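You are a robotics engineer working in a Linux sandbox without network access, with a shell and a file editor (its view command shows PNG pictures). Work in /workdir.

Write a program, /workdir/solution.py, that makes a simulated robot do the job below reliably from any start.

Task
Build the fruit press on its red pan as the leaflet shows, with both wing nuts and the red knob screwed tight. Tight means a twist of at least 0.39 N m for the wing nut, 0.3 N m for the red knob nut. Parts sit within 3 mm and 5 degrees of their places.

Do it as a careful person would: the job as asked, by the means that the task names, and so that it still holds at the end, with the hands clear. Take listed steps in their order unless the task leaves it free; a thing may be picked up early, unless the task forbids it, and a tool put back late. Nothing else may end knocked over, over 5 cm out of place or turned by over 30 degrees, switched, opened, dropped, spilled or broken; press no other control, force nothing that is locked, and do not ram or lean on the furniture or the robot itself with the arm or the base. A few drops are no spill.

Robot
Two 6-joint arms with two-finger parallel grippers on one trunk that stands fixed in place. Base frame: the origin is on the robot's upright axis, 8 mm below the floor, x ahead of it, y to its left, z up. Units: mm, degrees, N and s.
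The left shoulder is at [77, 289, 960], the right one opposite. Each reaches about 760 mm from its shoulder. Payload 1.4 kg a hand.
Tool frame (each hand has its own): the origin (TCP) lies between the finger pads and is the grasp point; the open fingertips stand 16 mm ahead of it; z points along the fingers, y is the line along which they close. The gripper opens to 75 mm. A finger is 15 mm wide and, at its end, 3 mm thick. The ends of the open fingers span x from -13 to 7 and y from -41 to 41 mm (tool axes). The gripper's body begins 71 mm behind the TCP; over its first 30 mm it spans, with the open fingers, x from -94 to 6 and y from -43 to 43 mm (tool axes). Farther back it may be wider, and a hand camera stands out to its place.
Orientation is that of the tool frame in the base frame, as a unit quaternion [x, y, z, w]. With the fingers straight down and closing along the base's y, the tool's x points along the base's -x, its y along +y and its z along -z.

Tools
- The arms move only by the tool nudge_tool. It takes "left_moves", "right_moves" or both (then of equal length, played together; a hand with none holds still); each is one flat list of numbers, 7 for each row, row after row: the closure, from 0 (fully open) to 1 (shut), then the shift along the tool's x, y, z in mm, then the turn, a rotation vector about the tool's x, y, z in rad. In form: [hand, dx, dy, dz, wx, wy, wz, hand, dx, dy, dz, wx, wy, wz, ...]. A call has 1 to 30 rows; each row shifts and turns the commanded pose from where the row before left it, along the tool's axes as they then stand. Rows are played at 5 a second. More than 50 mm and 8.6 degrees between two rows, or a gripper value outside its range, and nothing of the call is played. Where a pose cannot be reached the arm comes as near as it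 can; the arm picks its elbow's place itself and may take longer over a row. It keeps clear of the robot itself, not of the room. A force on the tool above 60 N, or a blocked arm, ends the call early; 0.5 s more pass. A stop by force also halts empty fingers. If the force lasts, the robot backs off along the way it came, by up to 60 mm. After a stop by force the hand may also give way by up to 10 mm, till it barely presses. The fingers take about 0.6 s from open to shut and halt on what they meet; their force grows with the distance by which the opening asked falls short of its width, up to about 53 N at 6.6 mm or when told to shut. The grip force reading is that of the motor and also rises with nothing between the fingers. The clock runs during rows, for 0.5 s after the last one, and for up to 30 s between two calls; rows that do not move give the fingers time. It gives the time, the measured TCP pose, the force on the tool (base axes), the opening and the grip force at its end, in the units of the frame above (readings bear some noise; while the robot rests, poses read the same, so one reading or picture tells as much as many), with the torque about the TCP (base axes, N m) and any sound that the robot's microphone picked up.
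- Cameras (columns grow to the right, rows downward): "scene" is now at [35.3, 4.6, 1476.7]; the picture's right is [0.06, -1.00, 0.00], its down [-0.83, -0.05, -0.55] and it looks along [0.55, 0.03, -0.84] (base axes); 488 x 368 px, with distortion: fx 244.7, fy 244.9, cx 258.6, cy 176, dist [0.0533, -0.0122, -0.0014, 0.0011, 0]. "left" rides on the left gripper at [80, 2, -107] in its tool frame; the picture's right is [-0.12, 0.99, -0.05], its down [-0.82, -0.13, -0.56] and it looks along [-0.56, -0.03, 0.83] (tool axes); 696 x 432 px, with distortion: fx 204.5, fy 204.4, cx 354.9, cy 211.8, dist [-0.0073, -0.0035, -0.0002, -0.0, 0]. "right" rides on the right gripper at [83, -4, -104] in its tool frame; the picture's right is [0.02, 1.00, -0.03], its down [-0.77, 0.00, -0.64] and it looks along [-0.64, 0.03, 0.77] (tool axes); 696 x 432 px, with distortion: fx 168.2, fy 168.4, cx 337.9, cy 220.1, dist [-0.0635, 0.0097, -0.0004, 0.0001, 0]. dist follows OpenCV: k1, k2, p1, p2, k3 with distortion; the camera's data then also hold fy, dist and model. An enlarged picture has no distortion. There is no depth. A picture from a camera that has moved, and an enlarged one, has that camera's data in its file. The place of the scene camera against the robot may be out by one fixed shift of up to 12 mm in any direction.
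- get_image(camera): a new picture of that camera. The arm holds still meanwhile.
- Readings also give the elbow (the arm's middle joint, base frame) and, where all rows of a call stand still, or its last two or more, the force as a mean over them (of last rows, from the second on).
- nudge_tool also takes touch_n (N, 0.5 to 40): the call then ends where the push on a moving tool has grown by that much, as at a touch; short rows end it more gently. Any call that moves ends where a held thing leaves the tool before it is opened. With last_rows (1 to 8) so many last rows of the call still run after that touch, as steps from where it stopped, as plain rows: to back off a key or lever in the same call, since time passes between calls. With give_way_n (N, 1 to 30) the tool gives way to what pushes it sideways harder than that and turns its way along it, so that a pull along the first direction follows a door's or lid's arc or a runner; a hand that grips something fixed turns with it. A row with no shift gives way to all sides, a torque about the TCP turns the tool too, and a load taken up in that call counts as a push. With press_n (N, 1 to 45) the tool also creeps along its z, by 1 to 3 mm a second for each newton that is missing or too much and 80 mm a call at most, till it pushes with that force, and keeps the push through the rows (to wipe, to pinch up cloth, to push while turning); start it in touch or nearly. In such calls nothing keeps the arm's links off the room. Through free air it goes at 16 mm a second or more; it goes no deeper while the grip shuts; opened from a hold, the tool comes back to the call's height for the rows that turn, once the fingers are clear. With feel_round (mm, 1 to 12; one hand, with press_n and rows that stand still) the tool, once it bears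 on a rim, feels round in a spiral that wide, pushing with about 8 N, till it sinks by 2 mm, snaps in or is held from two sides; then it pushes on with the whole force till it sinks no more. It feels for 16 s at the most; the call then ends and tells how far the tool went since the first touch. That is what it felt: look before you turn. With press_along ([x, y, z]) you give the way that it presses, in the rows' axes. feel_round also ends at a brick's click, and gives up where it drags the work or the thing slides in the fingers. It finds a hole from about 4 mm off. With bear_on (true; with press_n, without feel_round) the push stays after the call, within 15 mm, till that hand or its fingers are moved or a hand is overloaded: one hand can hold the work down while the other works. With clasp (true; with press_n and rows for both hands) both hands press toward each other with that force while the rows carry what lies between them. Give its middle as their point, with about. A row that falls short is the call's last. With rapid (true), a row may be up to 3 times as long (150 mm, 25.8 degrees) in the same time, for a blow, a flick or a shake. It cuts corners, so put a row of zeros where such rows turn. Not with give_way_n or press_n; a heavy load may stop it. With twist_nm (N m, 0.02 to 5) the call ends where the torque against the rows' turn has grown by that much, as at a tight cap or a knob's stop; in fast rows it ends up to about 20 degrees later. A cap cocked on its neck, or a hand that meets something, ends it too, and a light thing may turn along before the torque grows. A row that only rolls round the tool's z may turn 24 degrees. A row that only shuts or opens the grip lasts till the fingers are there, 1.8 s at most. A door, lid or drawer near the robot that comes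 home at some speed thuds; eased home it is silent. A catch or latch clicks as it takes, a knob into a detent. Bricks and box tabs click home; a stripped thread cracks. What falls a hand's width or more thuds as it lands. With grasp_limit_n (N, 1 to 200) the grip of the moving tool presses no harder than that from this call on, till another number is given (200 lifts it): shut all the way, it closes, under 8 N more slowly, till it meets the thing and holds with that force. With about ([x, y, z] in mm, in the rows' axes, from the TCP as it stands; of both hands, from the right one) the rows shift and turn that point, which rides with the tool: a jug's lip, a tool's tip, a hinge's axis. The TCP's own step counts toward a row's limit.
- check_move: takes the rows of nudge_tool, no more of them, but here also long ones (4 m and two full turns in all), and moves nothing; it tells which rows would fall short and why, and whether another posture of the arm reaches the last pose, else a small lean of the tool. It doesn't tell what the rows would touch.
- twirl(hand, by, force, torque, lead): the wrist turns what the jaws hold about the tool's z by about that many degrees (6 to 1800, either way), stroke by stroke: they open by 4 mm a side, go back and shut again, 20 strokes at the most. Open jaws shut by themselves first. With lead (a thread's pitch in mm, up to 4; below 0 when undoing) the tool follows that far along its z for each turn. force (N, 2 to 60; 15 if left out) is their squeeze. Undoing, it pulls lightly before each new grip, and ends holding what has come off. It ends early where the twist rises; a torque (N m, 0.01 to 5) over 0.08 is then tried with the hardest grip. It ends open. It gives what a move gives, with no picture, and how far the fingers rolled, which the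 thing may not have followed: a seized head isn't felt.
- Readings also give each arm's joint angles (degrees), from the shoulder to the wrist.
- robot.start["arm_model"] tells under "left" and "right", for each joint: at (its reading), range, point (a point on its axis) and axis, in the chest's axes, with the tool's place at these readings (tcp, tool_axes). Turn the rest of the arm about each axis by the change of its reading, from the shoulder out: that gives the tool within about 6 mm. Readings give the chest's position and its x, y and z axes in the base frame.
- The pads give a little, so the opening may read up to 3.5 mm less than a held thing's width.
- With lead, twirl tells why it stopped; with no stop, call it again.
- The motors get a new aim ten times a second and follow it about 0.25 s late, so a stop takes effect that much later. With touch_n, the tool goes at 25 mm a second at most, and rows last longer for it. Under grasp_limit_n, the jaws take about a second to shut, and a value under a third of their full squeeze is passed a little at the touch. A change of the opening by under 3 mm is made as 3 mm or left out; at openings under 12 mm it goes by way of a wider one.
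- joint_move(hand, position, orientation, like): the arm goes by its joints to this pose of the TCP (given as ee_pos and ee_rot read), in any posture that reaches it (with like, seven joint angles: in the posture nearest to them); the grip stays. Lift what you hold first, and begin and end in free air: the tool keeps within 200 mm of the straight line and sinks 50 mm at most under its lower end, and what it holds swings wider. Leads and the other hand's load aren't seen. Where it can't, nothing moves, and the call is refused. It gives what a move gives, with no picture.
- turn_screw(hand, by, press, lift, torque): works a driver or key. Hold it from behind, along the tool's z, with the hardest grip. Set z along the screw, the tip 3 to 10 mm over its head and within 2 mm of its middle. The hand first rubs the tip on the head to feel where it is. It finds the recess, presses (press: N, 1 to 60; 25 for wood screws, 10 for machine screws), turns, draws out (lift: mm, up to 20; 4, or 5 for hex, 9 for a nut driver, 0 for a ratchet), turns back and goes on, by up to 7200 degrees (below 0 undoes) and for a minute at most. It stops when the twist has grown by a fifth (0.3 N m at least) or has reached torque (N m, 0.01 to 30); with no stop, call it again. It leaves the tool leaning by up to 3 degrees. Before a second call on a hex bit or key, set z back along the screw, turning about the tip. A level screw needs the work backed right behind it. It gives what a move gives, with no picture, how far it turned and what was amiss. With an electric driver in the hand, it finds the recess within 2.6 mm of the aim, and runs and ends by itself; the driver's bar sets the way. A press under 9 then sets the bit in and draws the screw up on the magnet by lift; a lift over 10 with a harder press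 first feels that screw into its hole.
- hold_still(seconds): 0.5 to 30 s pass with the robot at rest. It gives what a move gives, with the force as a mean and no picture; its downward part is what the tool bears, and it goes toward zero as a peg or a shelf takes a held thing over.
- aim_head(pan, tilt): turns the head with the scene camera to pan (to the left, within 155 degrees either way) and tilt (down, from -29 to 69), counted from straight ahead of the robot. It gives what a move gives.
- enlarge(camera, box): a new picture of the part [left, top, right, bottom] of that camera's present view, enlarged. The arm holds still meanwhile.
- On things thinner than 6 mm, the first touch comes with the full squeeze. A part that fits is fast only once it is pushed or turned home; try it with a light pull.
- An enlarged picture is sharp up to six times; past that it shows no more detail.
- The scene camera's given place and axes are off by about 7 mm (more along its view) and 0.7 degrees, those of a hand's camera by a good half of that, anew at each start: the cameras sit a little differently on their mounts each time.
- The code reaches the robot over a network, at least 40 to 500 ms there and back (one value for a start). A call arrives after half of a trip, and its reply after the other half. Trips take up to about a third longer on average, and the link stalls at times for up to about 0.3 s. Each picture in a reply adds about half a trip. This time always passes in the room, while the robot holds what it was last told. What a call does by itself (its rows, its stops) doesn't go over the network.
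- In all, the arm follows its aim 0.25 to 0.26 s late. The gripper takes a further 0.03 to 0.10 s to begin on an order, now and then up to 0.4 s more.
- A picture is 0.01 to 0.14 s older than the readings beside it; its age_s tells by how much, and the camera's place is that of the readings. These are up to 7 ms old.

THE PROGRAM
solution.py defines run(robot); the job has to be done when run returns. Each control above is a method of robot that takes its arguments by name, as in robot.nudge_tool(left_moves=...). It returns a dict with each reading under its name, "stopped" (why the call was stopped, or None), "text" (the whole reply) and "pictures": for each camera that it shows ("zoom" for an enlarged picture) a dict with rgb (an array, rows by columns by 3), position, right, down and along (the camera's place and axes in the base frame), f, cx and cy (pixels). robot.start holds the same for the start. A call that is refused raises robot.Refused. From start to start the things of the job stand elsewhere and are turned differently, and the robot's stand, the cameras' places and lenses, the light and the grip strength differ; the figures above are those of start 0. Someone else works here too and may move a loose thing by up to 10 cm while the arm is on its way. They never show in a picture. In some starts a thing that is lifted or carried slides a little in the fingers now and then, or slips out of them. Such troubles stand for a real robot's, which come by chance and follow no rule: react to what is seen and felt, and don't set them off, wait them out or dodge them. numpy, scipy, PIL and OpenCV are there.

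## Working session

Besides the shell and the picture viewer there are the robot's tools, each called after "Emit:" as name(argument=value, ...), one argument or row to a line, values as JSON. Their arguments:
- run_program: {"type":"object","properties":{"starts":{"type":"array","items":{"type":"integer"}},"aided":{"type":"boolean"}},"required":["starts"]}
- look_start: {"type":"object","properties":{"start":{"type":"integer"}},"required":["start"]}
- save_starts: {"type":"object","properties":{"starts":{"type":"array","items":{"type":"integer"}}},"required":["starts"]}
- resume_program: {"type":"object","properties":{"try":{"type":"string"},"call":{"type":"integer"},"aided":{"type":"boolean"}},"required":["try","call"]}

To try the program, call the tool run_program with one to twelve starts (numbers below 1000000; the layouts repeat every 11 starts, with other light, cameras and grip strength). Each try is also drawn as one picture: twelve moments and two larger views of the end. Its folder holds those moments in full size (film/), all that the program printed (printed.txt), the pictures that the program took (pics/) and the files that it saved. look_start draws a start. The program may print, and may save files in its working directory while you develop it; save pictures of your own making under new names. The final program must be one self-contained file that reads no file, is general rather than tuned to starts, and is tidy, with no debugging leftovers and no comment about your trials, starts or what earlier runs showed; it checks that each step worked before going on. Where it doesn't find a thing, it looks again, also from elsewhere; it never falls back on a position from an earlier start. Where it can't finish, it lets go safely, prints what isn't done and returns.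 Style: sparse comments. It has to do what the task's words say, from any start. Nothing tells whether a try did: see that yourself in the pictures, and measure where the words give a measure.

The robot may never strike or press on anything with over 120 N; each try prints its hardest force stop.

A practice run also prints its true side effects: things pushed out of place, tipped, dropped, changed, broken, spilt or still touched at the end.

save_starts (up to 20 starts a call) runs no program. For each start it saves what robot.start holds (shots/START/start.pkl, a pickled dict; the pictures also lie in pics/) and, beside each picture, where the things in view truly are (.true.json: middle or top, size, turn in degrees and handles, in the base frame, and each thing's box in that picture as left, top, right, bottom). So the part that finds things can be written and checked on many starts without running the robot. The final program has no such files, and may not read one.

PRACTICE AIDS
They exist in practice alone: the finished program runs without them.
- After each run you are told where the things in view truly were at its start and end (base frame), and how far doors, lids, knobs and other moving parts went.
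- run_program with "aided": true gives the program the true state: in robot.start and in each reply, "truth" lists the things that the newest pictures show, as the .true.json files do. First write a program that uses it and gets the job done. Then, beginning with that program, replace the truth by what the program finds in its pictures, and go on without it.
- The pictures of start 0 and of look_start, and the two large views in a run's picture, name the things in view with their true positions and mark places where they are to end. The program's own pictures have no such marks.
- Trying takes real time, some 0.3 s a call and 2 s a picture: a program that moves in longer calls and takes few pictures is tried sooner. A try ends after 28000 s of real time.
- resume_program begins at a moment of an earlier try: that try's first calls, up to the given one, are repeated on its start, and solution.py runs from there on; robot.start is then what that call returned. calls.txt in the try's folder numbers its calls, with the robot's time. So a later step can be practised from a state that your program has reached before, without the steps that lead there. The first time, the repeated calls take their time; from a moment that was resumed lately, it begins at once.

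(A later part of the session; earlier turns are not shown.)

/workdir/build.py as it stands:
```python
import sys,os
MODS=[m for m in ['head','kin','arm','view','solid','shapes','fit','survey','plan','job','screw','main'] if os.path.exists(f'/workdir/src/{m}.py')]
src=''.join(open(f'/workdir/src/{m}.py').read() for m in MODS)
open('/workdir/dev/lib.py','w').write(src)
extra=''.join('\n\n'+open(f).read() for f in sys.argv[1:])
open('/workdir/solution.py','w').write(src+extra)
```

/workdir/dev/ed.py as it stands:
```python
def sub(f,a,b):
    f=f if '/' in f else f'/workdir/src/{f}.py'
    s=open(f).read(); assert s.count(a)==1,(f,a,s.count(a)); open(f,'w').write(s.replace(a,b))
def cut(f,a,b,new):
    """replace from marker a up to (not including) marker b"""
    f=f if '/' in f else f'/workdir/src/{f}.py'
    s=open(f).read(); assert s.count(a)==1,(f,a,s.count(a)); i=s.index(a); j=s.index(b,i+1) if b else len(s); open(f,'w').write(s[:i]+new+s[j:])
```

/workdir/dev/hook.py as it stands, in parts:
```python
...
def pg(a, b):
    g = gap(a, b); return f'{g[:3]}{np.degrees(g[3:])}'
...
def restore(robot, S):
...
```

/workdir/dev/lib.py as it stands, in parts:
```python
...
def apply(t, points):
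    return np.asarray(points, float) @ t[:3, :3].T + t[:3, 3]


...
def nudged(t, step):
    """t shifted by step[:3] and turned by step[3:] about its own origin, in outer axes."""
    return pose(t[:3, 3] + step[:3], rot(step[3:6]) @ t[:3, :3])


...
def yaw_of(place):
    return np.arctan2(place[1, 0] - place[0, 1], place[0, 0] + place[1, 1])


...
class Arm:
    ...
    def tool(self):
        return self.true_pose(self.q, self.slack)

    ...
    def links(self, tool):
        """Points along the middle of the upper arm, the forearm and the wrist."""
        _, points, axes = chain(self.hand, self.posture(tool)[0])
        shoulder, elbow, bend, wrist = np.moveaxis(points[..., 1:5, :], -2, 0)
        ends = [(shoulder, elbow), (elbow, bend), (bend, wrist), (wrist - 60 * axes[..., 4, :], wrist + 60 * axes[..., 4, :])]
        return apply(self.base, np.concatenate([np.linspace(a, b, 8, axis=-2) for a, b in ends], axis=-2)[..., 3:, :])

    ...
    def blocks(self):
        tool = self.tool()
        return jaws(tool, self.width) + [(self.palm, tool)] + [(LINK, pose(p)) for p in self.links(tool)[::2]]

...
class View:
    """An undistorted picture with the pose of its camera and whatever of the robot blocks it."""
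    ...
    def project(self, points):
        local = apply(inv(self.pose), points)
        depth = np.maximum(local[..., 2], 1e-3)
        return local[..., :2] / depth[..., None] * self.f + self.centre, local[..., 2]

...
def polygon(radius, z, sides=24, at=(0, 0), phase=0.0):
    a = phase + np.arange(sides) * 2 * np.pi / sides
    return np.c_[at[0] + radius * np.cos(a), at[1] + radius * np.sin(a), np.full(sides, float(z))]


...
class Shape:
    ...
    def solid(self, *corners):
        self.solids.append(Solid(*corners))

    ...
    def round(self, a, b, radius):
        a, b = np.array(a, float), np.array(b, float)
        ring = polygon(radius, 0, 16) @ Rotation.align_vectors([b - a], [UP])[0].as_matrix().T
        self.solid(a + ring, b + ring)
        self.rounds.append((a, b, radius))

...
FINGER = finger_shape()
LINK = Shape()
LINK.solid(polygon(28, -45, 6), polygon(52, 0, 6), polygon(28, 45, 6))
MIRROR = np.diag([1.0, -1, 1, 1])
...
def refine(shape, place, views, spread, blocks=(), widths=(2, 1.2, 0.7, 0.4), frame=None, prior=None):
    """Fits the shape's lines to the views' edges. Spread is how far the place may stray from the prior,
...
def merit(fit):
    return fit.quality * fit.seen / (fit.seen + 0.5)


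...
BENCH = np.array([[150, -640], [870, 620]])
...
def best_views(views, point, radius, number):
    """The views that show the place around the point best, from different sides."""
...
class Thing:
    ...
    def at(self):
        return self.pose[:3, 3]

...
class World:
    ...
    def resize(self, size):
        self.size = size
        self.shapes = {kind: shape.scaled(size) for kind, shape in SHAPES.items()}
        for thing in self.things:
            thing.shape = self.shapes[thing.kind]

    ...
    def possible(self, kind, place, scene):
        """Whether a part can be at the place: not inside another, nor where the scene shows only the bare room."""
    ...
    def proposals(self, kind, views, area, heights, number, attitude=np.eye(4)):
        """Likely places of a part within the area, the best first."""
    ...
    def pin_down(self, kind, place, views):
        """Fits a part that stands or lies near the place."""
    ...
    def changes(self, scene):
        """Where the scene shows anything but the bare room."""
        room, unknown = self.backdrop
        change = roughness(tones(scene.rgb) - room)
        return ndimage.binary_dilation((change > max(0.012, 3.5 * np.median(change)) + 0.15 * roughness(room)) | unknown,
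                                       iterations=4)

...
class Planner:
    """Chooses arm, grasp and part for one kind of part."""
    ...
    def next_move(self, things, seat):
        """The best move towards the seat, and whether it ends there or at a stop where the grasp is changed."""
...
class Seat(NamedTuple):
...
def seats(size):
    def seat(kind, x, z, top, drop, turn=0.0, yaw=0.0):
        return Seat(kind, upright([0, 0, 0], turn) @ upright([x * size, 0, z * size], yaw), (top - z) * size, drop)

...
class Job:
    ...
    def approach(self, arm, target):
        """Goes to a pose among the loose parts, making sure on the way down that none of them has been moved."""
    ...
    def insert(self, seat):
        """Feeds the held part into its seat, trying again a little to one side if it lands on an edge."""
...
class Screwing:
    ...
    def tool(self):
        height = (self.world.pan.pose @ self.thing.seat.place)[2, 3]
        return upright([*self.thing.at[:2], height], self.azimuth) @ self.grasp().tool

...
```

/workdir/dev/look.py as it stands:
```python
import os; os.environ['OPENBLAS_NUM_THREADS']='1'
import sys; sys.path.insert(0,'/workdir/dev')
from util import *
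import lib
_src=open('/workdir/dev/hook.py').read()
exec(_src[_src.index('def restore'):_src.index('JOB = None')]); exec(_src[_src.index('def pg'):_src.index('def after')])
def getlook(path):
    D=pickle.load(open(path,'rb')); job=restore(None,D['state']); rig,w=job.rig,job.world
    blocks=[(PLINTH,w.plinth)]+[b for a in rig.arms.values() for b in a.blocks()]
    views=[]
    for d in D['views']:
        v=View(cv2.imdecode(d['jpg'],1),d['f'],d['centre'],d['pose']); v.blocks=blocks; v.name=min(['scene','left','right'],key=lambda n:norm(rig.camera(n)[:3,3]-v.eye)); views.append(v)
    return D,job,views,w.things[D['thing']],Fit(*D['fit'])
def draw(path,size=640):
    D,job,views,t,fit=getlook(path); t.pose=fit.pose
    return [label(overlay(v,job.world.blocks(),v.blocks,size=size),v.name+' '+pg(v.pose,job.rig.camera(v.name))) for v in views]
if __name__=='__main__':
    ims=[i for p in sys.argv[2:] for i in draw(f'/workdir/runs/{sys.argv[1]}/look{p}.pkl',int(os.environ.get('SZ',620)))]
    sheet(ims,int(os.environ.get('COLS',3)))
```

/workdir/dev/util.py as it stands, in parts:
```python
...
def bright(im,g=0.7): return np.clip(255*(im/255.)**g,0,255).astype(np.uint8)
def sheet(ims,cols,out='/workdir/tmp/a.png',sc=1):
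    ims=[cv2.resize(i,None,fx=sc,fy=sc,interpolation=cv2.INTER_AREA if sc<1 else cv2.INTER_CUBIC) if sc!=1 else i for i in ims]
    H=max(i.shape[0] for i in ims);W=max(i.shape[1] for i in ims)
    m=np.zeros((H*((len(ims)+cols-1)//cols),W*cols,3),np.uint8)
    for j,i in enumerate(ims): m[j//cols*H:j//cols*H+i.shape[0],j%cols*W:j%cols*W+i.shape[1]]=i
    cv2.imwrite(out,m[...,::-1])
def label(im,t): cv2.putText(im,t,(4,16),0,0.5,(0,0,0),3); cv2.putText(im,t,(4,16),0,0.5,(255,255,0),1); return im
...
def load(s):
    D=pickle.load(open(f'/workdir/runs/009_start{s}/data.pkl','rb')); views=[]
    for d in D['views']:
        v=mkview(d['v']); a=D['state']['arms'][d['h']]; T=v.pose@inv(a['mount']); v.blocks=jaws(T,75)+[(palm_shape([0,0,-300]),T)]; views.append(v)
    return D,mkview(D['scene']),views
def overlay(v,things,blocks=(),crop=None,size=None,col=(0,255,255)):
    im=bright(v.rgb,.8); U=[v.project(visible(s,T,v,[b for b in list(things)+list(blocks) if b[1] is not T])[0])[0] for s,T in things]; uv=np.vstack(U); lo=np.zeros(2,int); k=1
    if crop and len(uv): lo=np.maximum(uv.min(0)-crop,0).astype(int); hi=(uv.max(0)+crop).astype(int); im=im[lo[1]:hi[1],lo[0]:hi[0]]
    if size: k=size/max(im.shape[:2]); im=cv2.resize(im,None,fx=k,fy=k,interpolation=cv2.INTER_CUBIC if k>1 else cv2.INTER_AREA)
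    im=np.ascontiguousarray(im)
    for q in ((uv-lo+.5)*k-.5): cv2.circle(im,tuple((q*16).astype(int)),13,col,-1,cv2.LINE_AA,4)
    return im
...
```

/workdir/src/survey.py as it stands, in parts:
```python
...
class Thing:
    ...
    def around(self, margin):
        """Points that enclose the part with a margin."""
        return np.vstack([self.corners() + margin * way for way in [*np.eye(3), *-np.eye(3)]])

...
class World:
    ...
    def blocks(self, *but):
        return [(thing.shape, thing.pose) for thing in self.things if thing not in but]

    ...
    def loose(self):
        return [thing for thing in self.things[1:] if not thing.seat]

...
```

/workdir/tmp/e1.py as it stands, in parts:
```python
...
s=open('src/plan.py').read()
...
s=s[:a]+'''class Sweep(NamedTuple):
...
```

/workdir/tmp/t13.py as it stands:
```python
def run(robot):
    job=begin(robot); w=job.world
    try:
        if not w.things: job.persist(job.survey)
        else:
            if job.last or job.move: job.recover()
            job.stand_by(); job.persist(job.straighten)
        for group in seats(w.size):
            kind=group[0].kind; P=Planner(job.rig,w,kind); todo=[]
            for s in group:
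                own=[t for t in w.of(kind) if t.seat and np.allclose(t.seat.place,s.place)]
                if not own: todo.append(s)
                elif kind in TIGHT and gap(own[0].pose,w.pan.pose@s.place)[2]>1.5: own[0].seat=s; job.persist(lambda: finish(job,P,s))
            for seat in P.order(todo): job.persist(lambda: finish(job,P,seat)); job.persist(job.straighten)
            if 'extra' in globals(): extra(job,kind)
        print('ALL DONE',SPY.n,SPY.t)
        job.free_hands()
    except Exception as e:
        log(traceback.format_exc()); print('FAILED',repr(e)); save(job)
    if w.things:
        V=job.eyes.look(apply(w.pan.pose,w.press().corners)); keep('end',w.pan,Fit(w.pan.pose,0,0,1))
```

```bash
cd /workdir && sed -n 664,676p runs/040_start34/calls.txt; cat dev/pic.py; python3 - <<'EOF'
import sys; sys.path.insert(0,'dev')
from look import *
ims=draw('runs/040_start34/look669_stand.pkl',600)+draw('runs/040_start34/look693_stand.pkl',600)[1:]
sheet(ims,2)
EOF
grep -h -B1 -A8 "MOVE nut \[ 1[5-9]" runs/0[2-4]*/log.txt | grep "MOVE\|standing\|gripped\|descended\|TROUB" | cut -c1-120 | tail -50
```

```text
664 1446.2 s nudge_tool
665 1451.6 s nudge_tool
666 1452.0 s enlarge
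667 1452.5 s enlarge
668 1453.3 s enlarge
669 1453.9 s enlarge
670 1456.5 s nudge_tool
671 1458.6 s nudge_tool
672 1460.5 s nudge_tool
673 1462.3 s nudge_tool
674 1464.1 s nudge_tool
675 1470.1 s nudge_tool
676 1471.6 s nudge_tool
import sys,glob,os; sys.path.insert(0,'/workdir/dev')
from util import *
def pics(run):
    calls=[int(l.split()[0]) for l in open(f'/workdir/runs/{run}/calls.txt') if 'enlarge' in l or 'get_image' in l]
    files=sorted(glob.glob(f'/workdir/runs/{run}/pics/*.png'),key=lambda p:int(p.split('/')[-1].split('_')[0]))[3:]
    return dict(zip(calls,files))
if __name__=='__main__':
    P=pics(sys.argv[1]); ims=[]
    for n in sys.argv[2:]:
        im=cv2.imread(P[int(n)])[...,::-1]; k=int(os.environ.get('SZ',600))/max(im.shape); ims.append(label(bright(cv2.resize(im,None,fx=k,fy=k)),n))
    sheet(ims,int(os.environ.get('COLS',2)))
 552  1100  1473 MOVE nut [ 171.4 -235.2  748.1] right STAGE cost 9.3 tilt -15 w 19.5 short 0.0
 558  1117  1482     standing q0.71 s0.2 [-0.4 -0.1  0. ][-0.   0.  -1.3]
 561  1123  1485     descended [ 1.   0.7 -1.4][-0.  -0.3 -0.2] [0.6 0.  4.7]
 562  1125  1487     gripped 19.1 [ 1.3  1.4 -0.9] [-0.3  0.   2.5]
 568  1134  1497 TROUBLE the arm fell short ['fill', 'put_down', 'aim', 'settle', 'run']
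 627  1214  1560 MOVE nut [ 170.1 -231.   746.7] right STAGE cost 9.3 tilt -15 w 19.5 short 0.0
 631  1230  1569     standing q0.76 s0.2 [-0.3  0.2 -0. ][0. 0. 0.]
 634  1236  1572     descended [-0.   0.9 -2.3][ 0.1 -0.2  0.1] [-0.4  0.4  3.8]
 637  1242  1579     gripped 20.2 [ 3.8  1.7 -1.1] [-0.9 -0.8  0. ]
 645  1256  1603 MOVE nut [282.  -18.  742.4] right direct cost 2.3 tilt 15 w 19.5 short 0.0
 649  1260  1606     standing q0.53 s1.6 [-0.7  1.  -0.1][ 0.2  0.  -0.6]
 663  1436  1923 MOVE nut [ 171.8 -231.6  757.1] right STAGE cost 9.3 tilt -15 w 19.5 short 0.0
 669  1452  1935     standing q0.55 s0.2 [-0.4  0.6 -0. ][-0.   0.  -3.4]
 672  1460  1939     descended [-1.3  0.3 -0.1][-0.1  0.2 -0. ] [-0.3 -0.5  0.4]
 674  1464  1942 TROUBLE the fingers have missed the nut ['<lambda>', 'finish', 'fill', 'pick', 'take']
 693  1472  1962     standing q0.68 s1.5 [-0.   0.1 -1.1][-0.2  0.1  0. ]
 693  1472  1962     standing q0.41 s1.4 [-1.1 -1.8 -0.7][-0.  -0.1 10.4]
```

View /workdir/tmp/a.png

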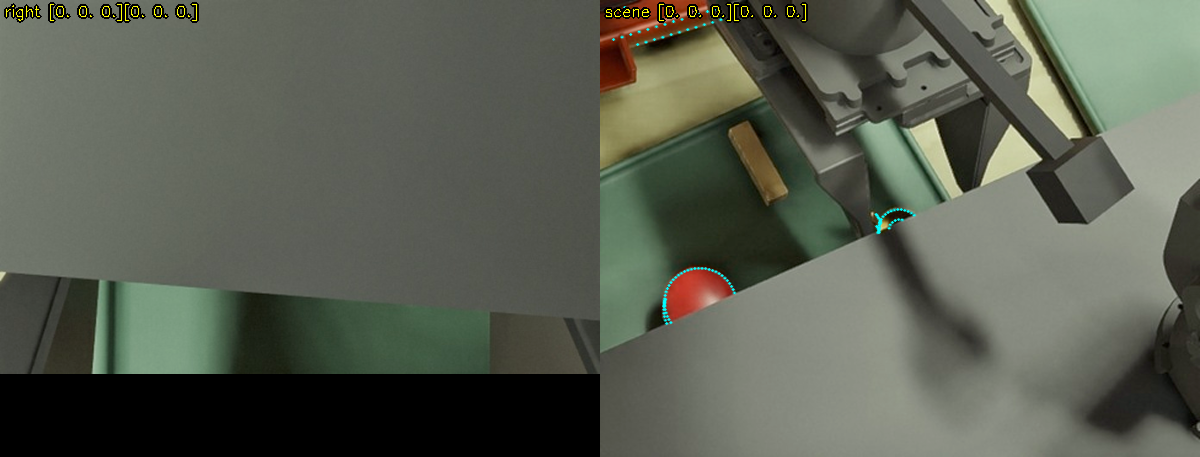

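```bash
cd /workdir && python3 - <<'EOF'
import sys; sys.path.insert(0,'dev')
from look import *
D,job,views,t,fit=getlook('runs/040_start34/look693_seek.pkl')
D2,job2,v2,nut,fit2=getlook('runs/040_start34/look669_stand.pkl')
w=job2.world
print(nut.at,np.degrees(yaw_of(nut.pose)),np.degrees(yaw_of(fit2.pose)),w.plinth[:3,3],w.table,[t.at for t in w.loose()],w.size)
a=job2.rig.arms['right']; T=a.tool(); print(T[:3,3],np.degrees(np.arctan2(T[1,1],T[0,1])),a.width)
for v in views[1:]:
    fits=[refine(nut.shape,nudged(nut.pose,np.r_[dx,dy,dz,0,0,np.radians(a)]),[v],[2,2,1,.004,.004,.1],w.blocks(nut)) for a in range(-30,31,10) for dx in (-2,0,2) for dy in (-2,0,2) for dz in (0,)]
    f=max(fits,key=merit); print(v.name,f.quality,f.seen,pg(f.pose,nut.pose))
def crop(v,t,place,size=600):
    uv=v.project(t.around(12))[0]; a=np.int32(uv.min(0)).clip(0); b=np.int32(uv.max(0))
    V=View(v.rgb[a[1]:b[1],a[0]:b[0]],v.f,v.centre-a,v.pose); 
    return label(overlay(V,[(t.shape,place)],v.blocks,size=size),v.name+str(b-a))
sheet([crop(v,nut,nut.pose) for v in views],3)
P=Planner(job2.rig,w,'nut'); seat=[s for s in seats(w.size)[7] if not any(t.seat and np.allclose(t.seat.place,s.place) for t in w.things)][0]
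m,d=P.next_move([nut],seat); g=m.grasp
print(m.cost,g.width,g.opening,g.cost,np.degrees(np.arctan2(g.tool[1,1],g.tool[0,1])),np.degrees(np.arctan2(g.approach[1,1],g.approach[0,1])))
EOF
sed -n 1,111p src/survey.py
```

```text
[ 171.8 -231.6  757.1] 56.46861607853267 53.02523186440249 [153.6  -0.1 860.4] 752.9502228853695 [array([ 176.1, -134. ,  758.1]), array([ 171.8, -231.6,  757.1]), array([ 176.3, -545. ,  756.7])] 1.0358550586090005
[ 171.8 -233.8  807.8] 91.6097343554921 48.1
left 0.6090297524405521 1.0 [-1.5 -2.4 -1. ][ -0.   -0.1 -13.1]
9.302808379178014 19.47407510184921 48.47407510184921 8.602808379178015 71.0 35.0


COUNTS = {"ring": 1, "hoop": 1, "plate": 1, "beam": 1, "handle": 1, "knob": 1, "nut": 2, "stave": 8,
          "long sleeve": 2, "short sleeve": 2}
ALIKE = [["ring", "hoop"], ["plate"], ["beam"], ["handle"], ["knob"], ["nut"], ["stave"], ["long sleeve", "short sleeve"]]
BENCH = np.array([[150, -640], [870, 620]])
LEVEL, ASKEW = [8, 8, 2, 0.004, 0.004, 0.3], [5, 5, 2, 0.05, 0.05, 0.2]
PLINTH = Shape(10)
PLINTH.solid(oblong(-300, 0, -425, 425, -60), oblong(-300, 0, -425, 425, 0))
PLINTH.solid(*[polygon(56, z, 12, (-100, -300)) for z in (0, 70)])
PLINTH.solid(*[polygon(56, z, 12, (-100, 300)) for z in (0, 70)])
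PLINTH.lines(*[np.array([[0, y, 0], [0, y, -60]]) for y in (-400, 400)])


def turns(kind, step, lying=False):
    """Yaws that tell a part's attitudes apart."""
    count = 1 + (kind in REVERSIBLE) if lying else SYMMETRY.get(kind)
    return np.arange(0, 2 * np.pi / count - 1e-6, np.radians(step)) if count else [0.0]


def best_views(views, point, radius, number):
    """The views that show the place around the point best, from different sides."""
    probes = point + np.vstack([polygon(radius, 15, 8), polygon(radius / 2, 40, 4)])
    worth = []
    for view in views:
        uv, depth = view.project(probes)
        seen = view.inside(uv) & (depth > 30)
        for other, at in view.blocks:
            if seen.any():
                seen &= ~other.hides(apply(inv(at), probes), apply(inv(at), view.eye), 0)
        worth.append(seen.mean() ** 2 * min(1.5, view.f / np.linalg.norm(view.eye - point)))
    worth, ways, chosen = np.array(worth), unit([view.eye - point for view in views]), []
    while len(chosen) < number and worth.max() > 0.06:
        k = worth.argmax()
        chosen.append(views[k])
        worth *= np.clip(np.linalg.norm(ways - ways[k], axis=1) / 0.5, 0, 1)
    return chosen


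def tones(rgb):
    return cv2.GaussianBlur(np.log(rgb.astype(np.float32) + 20), (0, 0), 1.5)


def roughness(picture):
    return np.hypot(*[norm(slope) for slope in np.gradient(picture, axis=(0, 1))])


class Thing:
    def __init__(self, kind, shape, place):
        self.kind, self.shape, self.pose = kind, shape, place
        self.home, self.seat = place, None

    @property
    def at(self):
        return self.pose[:3, 3]

    def corners(self):
        return apply(self.pose, self.shape.corners)

    def around(self, margin):
        """Points that enclose the part with a margin."""
        return np.vstack([self.corners() + margin * way for way in [*np.eye(3), *-np.eye(3)]])

    def variants(self, count):
        """Its pose, and if that would show, the same turned by count small steps either way."""
        if self.kind not in SYMMETRY and not tipped(self.pose):
            return self.pose[None]
        middle = self.corners().mean(axis=0)
        step = 2 / norm((self.corners() - middle)[:, :2]).max()
        return upright(middle, step * np.arange(-count, count + 1)) @ pose(-middle) @ self.pose


class World:
    """The parts, and the table that they stand on."""

    def __init__(self):
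        self.things, self.shapes, self.size, self.table = [], dict(SHAPES), 1.0, 742.0
        self.clutter, self.flats, self.plinth = np.zeros((0, 3)), np.zeros((0, 3)), pose([154, 0, 857])
        self.clearings, self.letdowns, self.backdrop = np.zeros((0, 3)), [], None

    @property
    def pan(self):
        return self.things[0]

    def of(self, kind):
        return [thing for thing in self.things if thing.kind == kind]

    def missing(self, kind):
        return COUNTS[kind] - len(self.of(kind))

    def doubt(self, kind, place):
        """How often a part of this kind has given trouble at this place."""
        middle = self.shapes[kind].corners.mean(axis=0)
        return sum(kind == other and norm(apply(place, middle) - apply(at, middle)) < 8 for other, at in self.letdowns)

    def blocks(self, *but):
        return [(thing.shape, thing.pose) for thing in self.things if thing not in but]

    def built(self):
        return [thing for thing in self.things if thing is self.pan or thing.seat]

    def loose(self):
        return [thing for thing in self.things[1:] if not thing.seat]

    def press(self):
        """The pan and what has been put on it, as one shape in the pan's frame."""
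        shape = Shape()
        for thing in self.built():
            shape.add(thing.shape, inv(self.pan.pose) @ thing.pose)
        return shape
```

View /workdir/tmp/a.png

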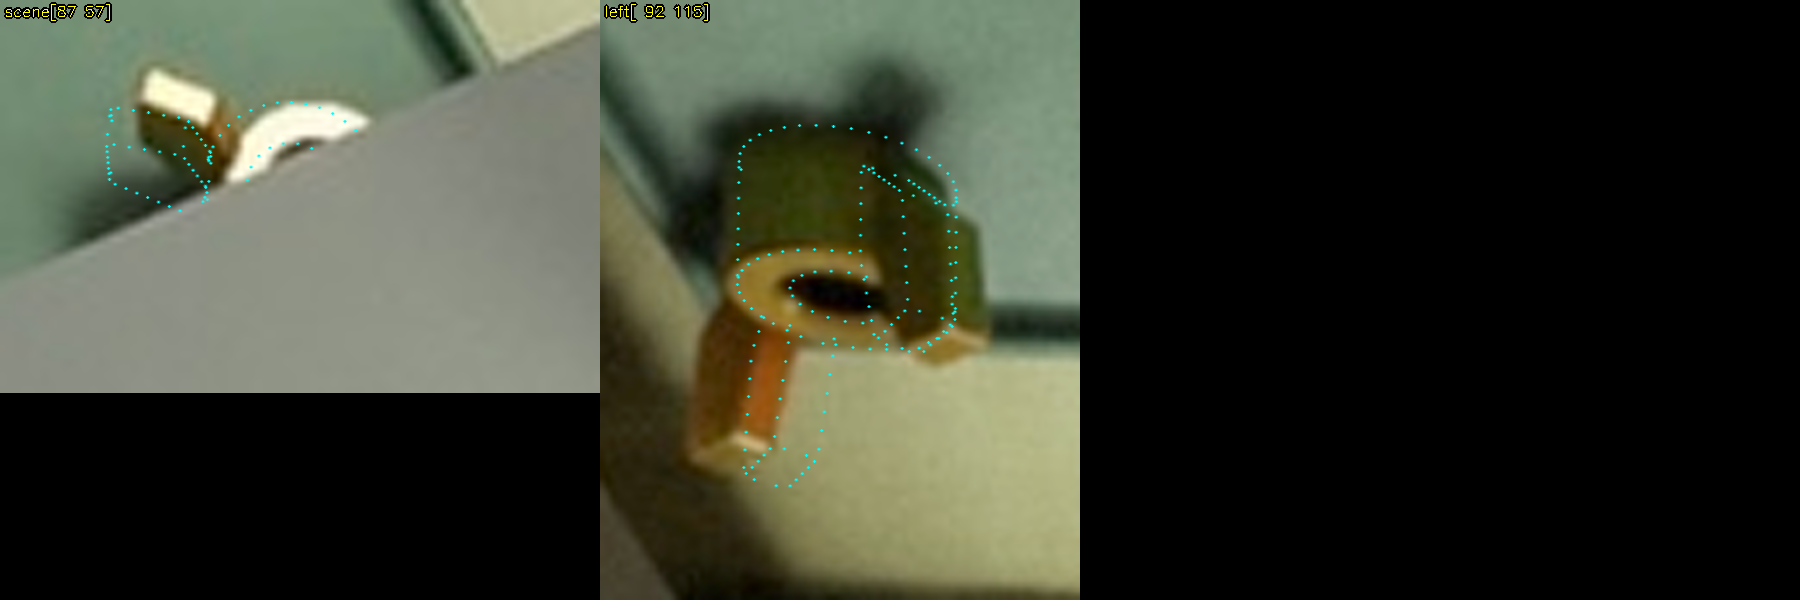

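```bash
cd /workdir && sed -n 124,297p src/survey.py
```

```text
    def resize(self, size):
        self.size = size
        self.shapes = {kind: shape.scaled(size) for kind, shape in SHAPES.items()}
        for thing in self.things:
            thing.shape = self.shapes[thing.kind]

    def rest(self, kind):
        """Heights above the table at which a part may stand."""
        return {"pan": [PAN_FLOOR * self.size], "beam": [12.2 * self.size]}.get(kind, [TRAY, 0.0])

    def possible(self, kind, place, scene):
        """Whether a part can be at the place: not inside another, nor where the scene shows only the bare room."""
        shape = self.shapes[kind]
        if any(np.mean(thing.shape.distance(apply(inv(thing.pose) @ place, shape.core)) < 1) > 0.05
               for thing in self.things if norm(thing.at - place[:3, 3]) < 250):
            return False
        if scene.fresh is None:
            return True
        points, _, share = visible(shape, place, scene, self.blocks())
        u, v = scene.project(points)[0].astype(int).T
        return share < 0.25 or scene.fresh[v, u].mean() > 0.65

    def attitudes(self, kind):
        """The ways in which a part may stand or lie on a flat top."""
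        corners, ways = self.shapes[kind].corners, [np.eye(4)]
        for tip, spin in np.radians(TIPPED.get(kind, [])):
            turn = rot_x(tip) @ rot_z(spin)
            ways.append(pose(-np.r_[turn[:2] @ corners.mean(axis=0), (corners @ turn[2]).min()], turn))
        return ways

    def proposals(self, kind, views, area, heights, number, attitude=np.eye(4)):
        """Likely places of a part within the area, the best first."""
        shape, found = self.shapes[kind], []
        radius = norm(apply(attitude, shape.corners)[:, :2]).max()
        cell = 4.0 if kind == "pan" else 3.0 if radius > 80 else 2.0
        counts = np.ceil((area[1] - area[0]) / (90 * cell)).astype(int)
        tile = (area[1] - area[0]) / counts
        for index in np.ndindex(*counts):
            middle = np.r_[area[0] + tile * (np.array(index) + 0.5), self.table]
            own = best_views(views, middle, 0.4 * tile.max(), 2 if radius > 40 else 4)
            places = [upright(middle + UP * z, yaw) @ attitude for z in heights
                      for yaw in turns(kind, min(12, np.degrees(1.8 * cell / radius)), tipped(attitude))]
            if own:
                scores = scan(shape, places, own, cell, int(tile.max() / 2 / cell) + 2, most=60)
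                found += peaks(scores, places, cell, number)
        free = (place for _, place in sorted(found, key=lambda f: -f[0]) if self.possible(kind, place, views[0]))
        return list(itertools.islice(free, number))

    def pin_down(self, kind, place, views):
        """Fits a part that stands or lies near the place."""
        thing, lying = Thing(kind, self.shapes[kind], place), tipped(place)
        middle, low = thing.corners()[:, :2].mean(axis=0), thing.corners()[:, 2].min()
        blocks = [block for block in self.blocks() if norm(block[1][:3, 3] - thing.at) < 250]
        views = best_views(views, np.r_[middle, low], 0.6 * norm(thing.corners()[:, :2] - middle).max(), 6)
        if not views:
            return Fit(place, 0.0, 0.0, 1.0)
        heights = np.arange(0, 22, TRAY) if lying else self.rest(kind)
        places = np.vstack([raised(thing.variants(2), self.table + z - low) for z in heights])
        start = peaks(scan(thing.shape, places, views[:4], 1.3, 6, blocks=blocks), places, 1.3, 1)[0][1]
        fit = refine(thing.shape, start, views, ASKEW if lying else LEVEL, blocks, (3, 2, 1.2, 0.7)[not lying:])
        if not self.backdrop:
            return fit
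        # A rail or a rim fits just as well a little farther along.
        slid = [refine(thing.shape, fit.pose @ pose(UP * z), views, [1e-3] * 6, blocks, [0.7]).quality for z in (-7, 7)]
        return fit._replace(quality=fit.quality - 2 * np.clip(np.mean(slid) + 0.11 - fit.quality, 0, 0.11))

    def find(self, kinds, views, area, least, spare=5, lying=False):
        """Adds the missing parts of these kinds, as far as the views show them."""
        worth = lambda found: merit(found[1]) - 0.05 * self.doubt(found[0], found[1].pose)
        fits = [(kind, self.pin_down(kind, place, views)) for kind in kinds if self.missing(kind)
                for attitude in self.attitudes(kind)[:None if lying else 1]
                for place in self.proposals(kind, views, area, [np.mean(self.rest(kind))],
                                            2 * self.missing(kind) + spare, attitude)]
        still_open = lambda found: self.missing(found[0]) and self.possible(found[0], found[1].pose, views[0])
        while fits := list(filter(still_open, fits)):
            kind, best = max(fits, key=worth)
            if worth((kind, best)) < least:
                return
            thing = Thing(kind, self.shapes[kind], best.pose)
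            self.things.append(thing)
            fits = [(kind, self.pin_down(kind, fit.pose, views) if norm(fit.pose[:3, 3] - thing.at) < 70 else fit)
                    for kind, fit in filter(still_open, fits)]

    def find_plinth(self, views):
        """The front edge of the robot's own stand, which may overhang the table."""
        axes = np.eye(3)[::2]
        place = peaks(scan(PLINTH, [self.plinth], views, 3, 7, axes), [self.plinth], 3, 1, axes)[0][1]
        self.plinth = refine(PLINTH, place, views, [5, 0.01, 5, 0.01, 0.0001, 0.01], widths=(3, 2)).pose

    def find_pan(self, scene, views):
        """The pan gives the table's height and the size of all parts."""
        rough = likeliest(SHAPES["pan"], self.proposals("pan", [scene], BENCH, [5, 17, 35], 3), [scene],
                          [10, 10, 30, 0.01, 0.01, 0.2], (), widths=(6, 4, 2.5, 1.5)).pose
        own = best_views(views, rough[:3, 3], 70, 10)
        trials = [(size, pose(scene.eye + size * (rough[:3, 3] - scene.eye), rough[:3, :3])) for size in np.arange(0.89, 1.13, 0.005)]
        size, place = max(trials, key=lambda t: scan(SHAPES["pan"].scaled(t[0]), [t[1]], own, 3.0).item())
        for heights in range(-24, 25, 6), [0]:
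            fit = likeliest(SHAPES["pan"].scaled(size), raised(place, heights), own, [5, 5, 5, 0.02, 0.02, 0.05, 0.02], (),
                            widths=(3, 2, 1.2, 0.7))
            size, place = size * fit.size, fit.pose
        if fit.quality < 0.3:
            raise Trouble("the pan is not in sight")
        self.resize(size)
        self.things.append(Thing("pan", self.shapes["pan"], place))
        self.table = place[2, 3] - PAN_FLOOR * size

    def level(self, views):
        """Refits what has been found, and gives the change of frame that makes the table level."""
        rows, wanted, weights, sizes = [], [], [], []
        for thing in self.things:
            radius = np.abs(thing.shape.corners).max()
            own = best_views(views, thing.at, 0.6 * radius, 10)
            fit = refine(thing.shape, thing.pose, own, [3, 3, 5, 0.02, 0.02, 0.05, 0.01], self.blocks(thing), (2, 1.2, 0.7))
            thing.pose = fit.pose
            if radius > 90:
                sizes.append(fit.size)
            normal = fit.pose[:3, 2]
            rows += [[1, *(thing.at[:2] - [450, 0])], [0, 1, 0], [0, 0, 1]]
            wanted += [thing.at[2] - self.rest(thing.kind)[0], -normal[0], -normal[1]]
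            weights += [1 / 0.6, radius / 0.6, radius / 0.6]
        rows, wanted, weights = np.array(rows), np.array(wanted), np.array(weights)
        trust = weights
        for _ in range(8):
            plane = np.linalg.lstsq(rows * trust[:, None], wanted * trust, rcond=None)[0]
            trust = weights / np.hypot(1, weights * (rows @ plane - wanted))
        self.resize(self.size * np.median(sizes))
        self.table = plane[0]
        pivot = pose([450, 0, plane[0]])
        change = nudged(pivot, np.array([0, 0, 0, -plane[2], plane[1], 0])) @ inv(pivot)
        for thing in self.things:
            thing.pose = upright(apply(change, thing.at), yaw_of(change @ thing.pose))
        for view in views:
            view.rebase(change)
        self.clutter, self.plinth = apply(change, self.clutter), change @ self.plinth
        return change

    def remember(self, scene):
        """Keeps a picture of the room with the parts left out."""
        parts = np.zeros(scene.valid.shape, np.uint8)
        for thing in self.things:
            for solid in thing.shape.solids:
                cv2.fillConvexPoly(parts, cv2.convexHull(np.int32(scene.project(apply(thing.pose, solid.corners))[0])), 1)
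        self.backdrop = tones(scene.rgb), parts > 0

    def changes(self, scene):
        """Where the scene shows anything but the bare room."""
        room, unknown = self.backdrop
        change = roughness(tones(scene.rgb) - room)
        return ndimage.binary_dilation((change > max(0.012, 3.5 * np.median(change)) + 0.15 * roughness(room)) | unknown,
                                       iterations=4)

    def tidy(self):
        """Keeps those points of the clutter that belong to something else that stands on the table."""
        points = self.clutter[(self.clutter[:, 2] > self.table + 16) & (self.clutter[:, 0] > 250)]
        for thing in self.things:
            points = points[thing.shape.distance(apply(inv(thing.pose), points)) > 20]
        self.clutter = points[(norm(points[:, None] - points) < 45).sum(axis=1) >= 4]

    def find_flats(self, scene):
        """Bare patches of table or tray among the parts, and the wider ones that the large parts will leave."""
        grid = np.moveaxis(np.mgrid[BENCH[0, 0]:BENCH[1, 0], BENCH[0, 1]:BENCH[1, 1]], 0, -1)
        uv = scene.project(np.dstack([grid, np.full(grid.shape[:2], self.table + 2)]))[0]
        plan = cv2.remap(scene.rgb, uv.astype(np.float32), None, cv2.INTER_LINEAR)
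        rough = roughness(plan := tones(plan)) > 0.045
        among = np.zeros(rough.shape, np.uint8)
        outline = cv2.convexHull(np.int32([thing.at[1::-1] - BENCH[0, ::-1] for thing in self.things]))
        cv2.fillConvexPoly(among, outline, 1)
        cv2.fillConvexPoly(among, cv2.convexHull(np.int32(self.pan.corners()[:, 1::-1] - BENCH[0, ::-1])), 0)
        flat = (ndimage.distance_transform_edt(scene.inside(uv) & ~rough) > 21) & (among > 0) & (grid % 6 == 0).all(axis=2)
        green = plan[..., 1] - plan[..., 0]
        tray = green[tuple(np.int32(self.of("hoop")[0].at[:2] - BENCH[0]))]
        on_tray = green[flat] > (tray + np.percentile(green[flat], 20)) / 2
        self.flats = np.c_[grid[flat], self.table + TRAY * on_tray]
        self.clearings = np.array([self.of(kind)[0].at for kind in ("ring", "hoop", "plate")])
```

```bash
cd /workdir && cat > tmp/d12.py <<'EOF'
import sys,time; sys.path.insert(0,'dev')
from look import *
D,job,views,t,fit=getlook('runs/040_start34/look693_seek.pkl'); w=job.world
S=pickle.load(open('runs/040_start34/state674.pkl','rb')); w.backdrop=restore(None,S).world.backdrop
D2,job2,v2,nut,fit2=getlook('runs/040_start34/look669_stand.pkl')
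views[0].fresh=w.changes(views[0])
print([v.name for v in views],[v.name for v in best_views(views,nut.at,13,6)], w.letdowns)
true=nudged(nut.pose,np.r_[-.5,-.5,0,0,0,np.radians(-14)])
for p in true,nut.pose:
    f=w.pin_down('nut',p,views); print(f.quality,f.seen,merit(f),pg(f.pose,nut.pose),w.possible('nut',f.pose,views[0]))
area=(nut.at[:2]+[[-210],[210]]).clip(*BENCH)
for p in w.proposals('nut',views,area,[2.6],12): print(p[:3,3].round(),np.degrees(yaw_of(p)).round())
EOF
python3 tmp/d12.py; sed -n 690,716p runs/040_start34/calls.txt | tr '\n' ';'
```

```text
['scene', 'left'] ['left', 'scene'] [('nut', array([[   0.6,   -0.8,    0. ,  171.8],
       [   0.8,    0.6,    0. , -231.6],
       [  -0. ,    0. ,    1. ,  757.1],
       [   0. ,    0. ,    0. ,    1. ]]))]
0.5584679472888721 1.3131313131313131 0.40446146600308286 [-2.6 -6.6 -3.2][ -0.1  -0.1 -13.3] True
0.46463077466644215 1.4285714285714286 0.34417094419736455 [0.3 5.  2.7][  0.   -0.1 -12.7] True
[ 172. -234.  756.] 38.0
[ 340. -374.  756.] 0.0
[ 338. -420.  756.] 66.0
[ 336. -432.  756.] 28.0
[ 142. -426.  756.] 104.0
[ 242. -166.  756.] 170.0
[ 138. -378.  756.] 38.0
[ 330. -354.  756.] 85.0
[ 274. -446.  756.] 85.0
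[ 328. -438.  756.] 85.0
[ 328. -446.  756.] 85.0
[ 338. -384.  756.] 19.0
690 1479.5 s enlarge;691 1480.1 s enlarge;692 1480.6 s enlarge;693 1481.9 s enlarge;694 1485.9 s enlarge;695 1502.1 s nudge_tool;696 1502.5 s enlarge;697 1523.3 s nudge_tool;698 1523.8 s enlarge;699 1545.3 s enlarge;700 1545.8 s enlarge;701 1575.1 s nudge_tool;702 1575.5 s enlarge;703 1608.4 s nudge_tool;704 1608.8 s enlarge;705 1639.3 s enlarge;706 1640.0 s enlarge;707 1673.6 s nudge_tool;708 1674.0 s enlarge;709 1701.2 s nudge_tool;710 1701.5 s enlarge;711 1723.3 s enlarge;712 1743.9 s nudge_tool;713 1745.2 s nudge_tool;714 1745.8 s enlarge;715 1746.4 s enlarge;716 1746.9 s enlarge;
```

```bash
cd /workdir && cat > tmp/d13.py <<'EOF'
import sys,time; sys.path.insert(0,'dev')
from look import *
ims=[]
for p in sys.argv[1:]:
    D,job,views,t,fit=getlook('runs/'+p+'.pkl'); v=[v for v in views if v.name=='scene'][0]
    im=bright(v.rgb).copy()
    for a in job.rig.arms.values():
        for shape,at in a.blocks():
            for s in shape.solids:
                uv,d=v.project(apply(at,s.corners))
                if d.min()>20: cv2.polylines(im,[cv2.convexHull(np.int32(uv))],True,(0,255,0) if shape in (FINGER,a.palm) else (255,0,0),1)
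    k=620/max(im.shape); ims.append(cv2.resize(im,None,fx=k,fy=k,interpolation=cv2.INTER_AREA))
sheet(ims,3)
EOF
python3 tmp/d13.py 040_start35/look382_seat 040_start35/look426_hand 040_start33/look1092_hand 040_start33/look232_stand 040_start36/look703_seat $(ls runs/040_start36/look*_hand.pkl | sed 's/runs.//;s/.pkl//' | sort -V | head -1); sed -n 1,157p src/solid.py | grep -n "def hides" -A32
```

```text
42:    def hides(self, points, eye, grow):
43-        rays = eye - points
44-        rate = rays @ self.planes[:, :3].T
45-        cross = (grow - points @ self.planes[:, :3].T - self.planes[:, 3]) / np.where(rate == 0, 1e-9, rate)
46-        return np.where(rate < 0, cross, 0).max(axis=1).clip(0) < np.where(rate >= 0, cross, 1).min(axis=1).clip(None, 1)
47-
48-    def skin(self, step):
49-        """Points on the surface, about step apart."""
50-        points = [self.corners]
51-        for a, b, c in self.faces:
52-            count = int(1.5 * max(np.linalg.norm(b - a), np.linalg.norm(c - a), np.linalg.norm(c - b)) / step) + 1
53-            i, j = np.triu_indices(count + 1)
54-            points.append(a + np.outer(i / count, b - a) + np.outer(1 - j / count, c - a))
55-        points = np.vstack(points)
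56-        return points[np.unique(np.round(points / step), axis=0, return_index=True)[1]]
57-
58-
59-class Shape:
60-    """Convex solids, and the lines and round outlines by which a part is seen."""
61-
62-    def __init__(self, step=3.0):
63-        self.step = step
64-        self.solids, self.rounds = [], []
65-        self.points, self.tangents = np.zeros((0, 3)), np.zeros((0, 3))
66-
67-    def solid(self, *corners):
68-        self.solids.append(Solid(*corners))
69-
70-    def mark(self, points, tangents):
71-        self.points = np.vstack([self.points, points])
72-        self.tangents = np.vstack([self.tangents, np.broadcast_to(tangents, points.shape)])
73-
74-    def lines(self, starts, ends):
--
148:    def hides(self, points, eye, grow):
149-        middles, radii = self.balls
150-        rays = unit(points - eye)
151-        along = (middles - eye) @ rays.T
152-        close = ((middles - eye) ** 2).sum(axis=1)[:, None] - along ** 2 < (radii[:, None] + abs(grow)) ** 2
153-        hidden = np.zeros(len(points), bool)
154-        for k in np.flatnonzero(close.any(axis=1)):
155-            if self.solids[k].distance(eye) > 3:
156-                hidden[close[k]] |= self.solids[k].hides(points[close[k]], eye, grow)
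157-        return hidden
```

View /workdir/tmp/a.png

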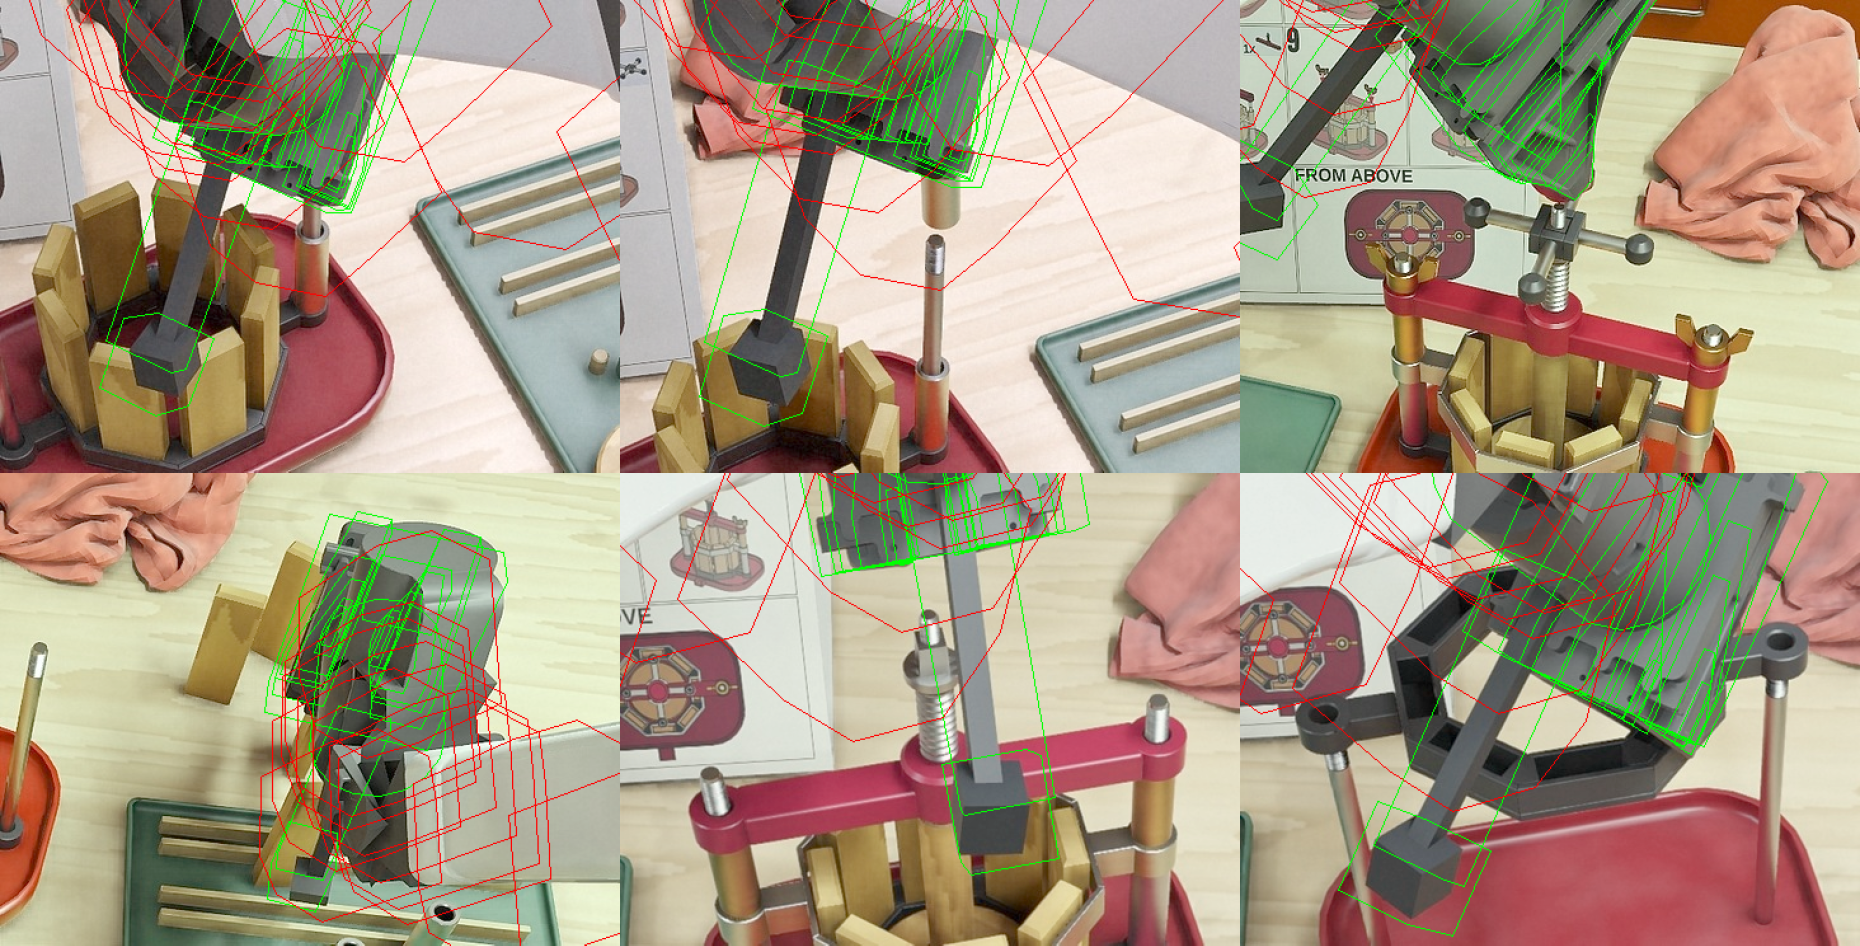

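```bash
cd /workdir && cat > tmp/e42.py <<'EOF'
import sys; sys.path.insert(0,'dev')
from ed import *
sub('shapes','LINK.solid(polygon(28, -45, 6), polygon(52, 0, 6), polygon(28, 45, 6))','LINK.solid(polygon(23, -30, 8), polygon(37, 0, 8), polygon(23, 30, 8))')
sub('arm','for p in self.links(tool)[::2]]','for p in self.links(tool)[[*range(13), 16, 20]]]')
EOF
python3 tmp/e42.py; python3 build.py dev/hook.py tmp/t13.py; python3 tmp/d13.py 040_start35/look382_seat 040_start35/look426_hand 040_start33/look1092_hand 040_start33/look232_stand 040_start34/look693_seek $(ls runs/040_start36/look*_hand.pkl | sed 's/runs.//;s/.pkl//' | sort -V | head -1)
```

```text
(no output)
```

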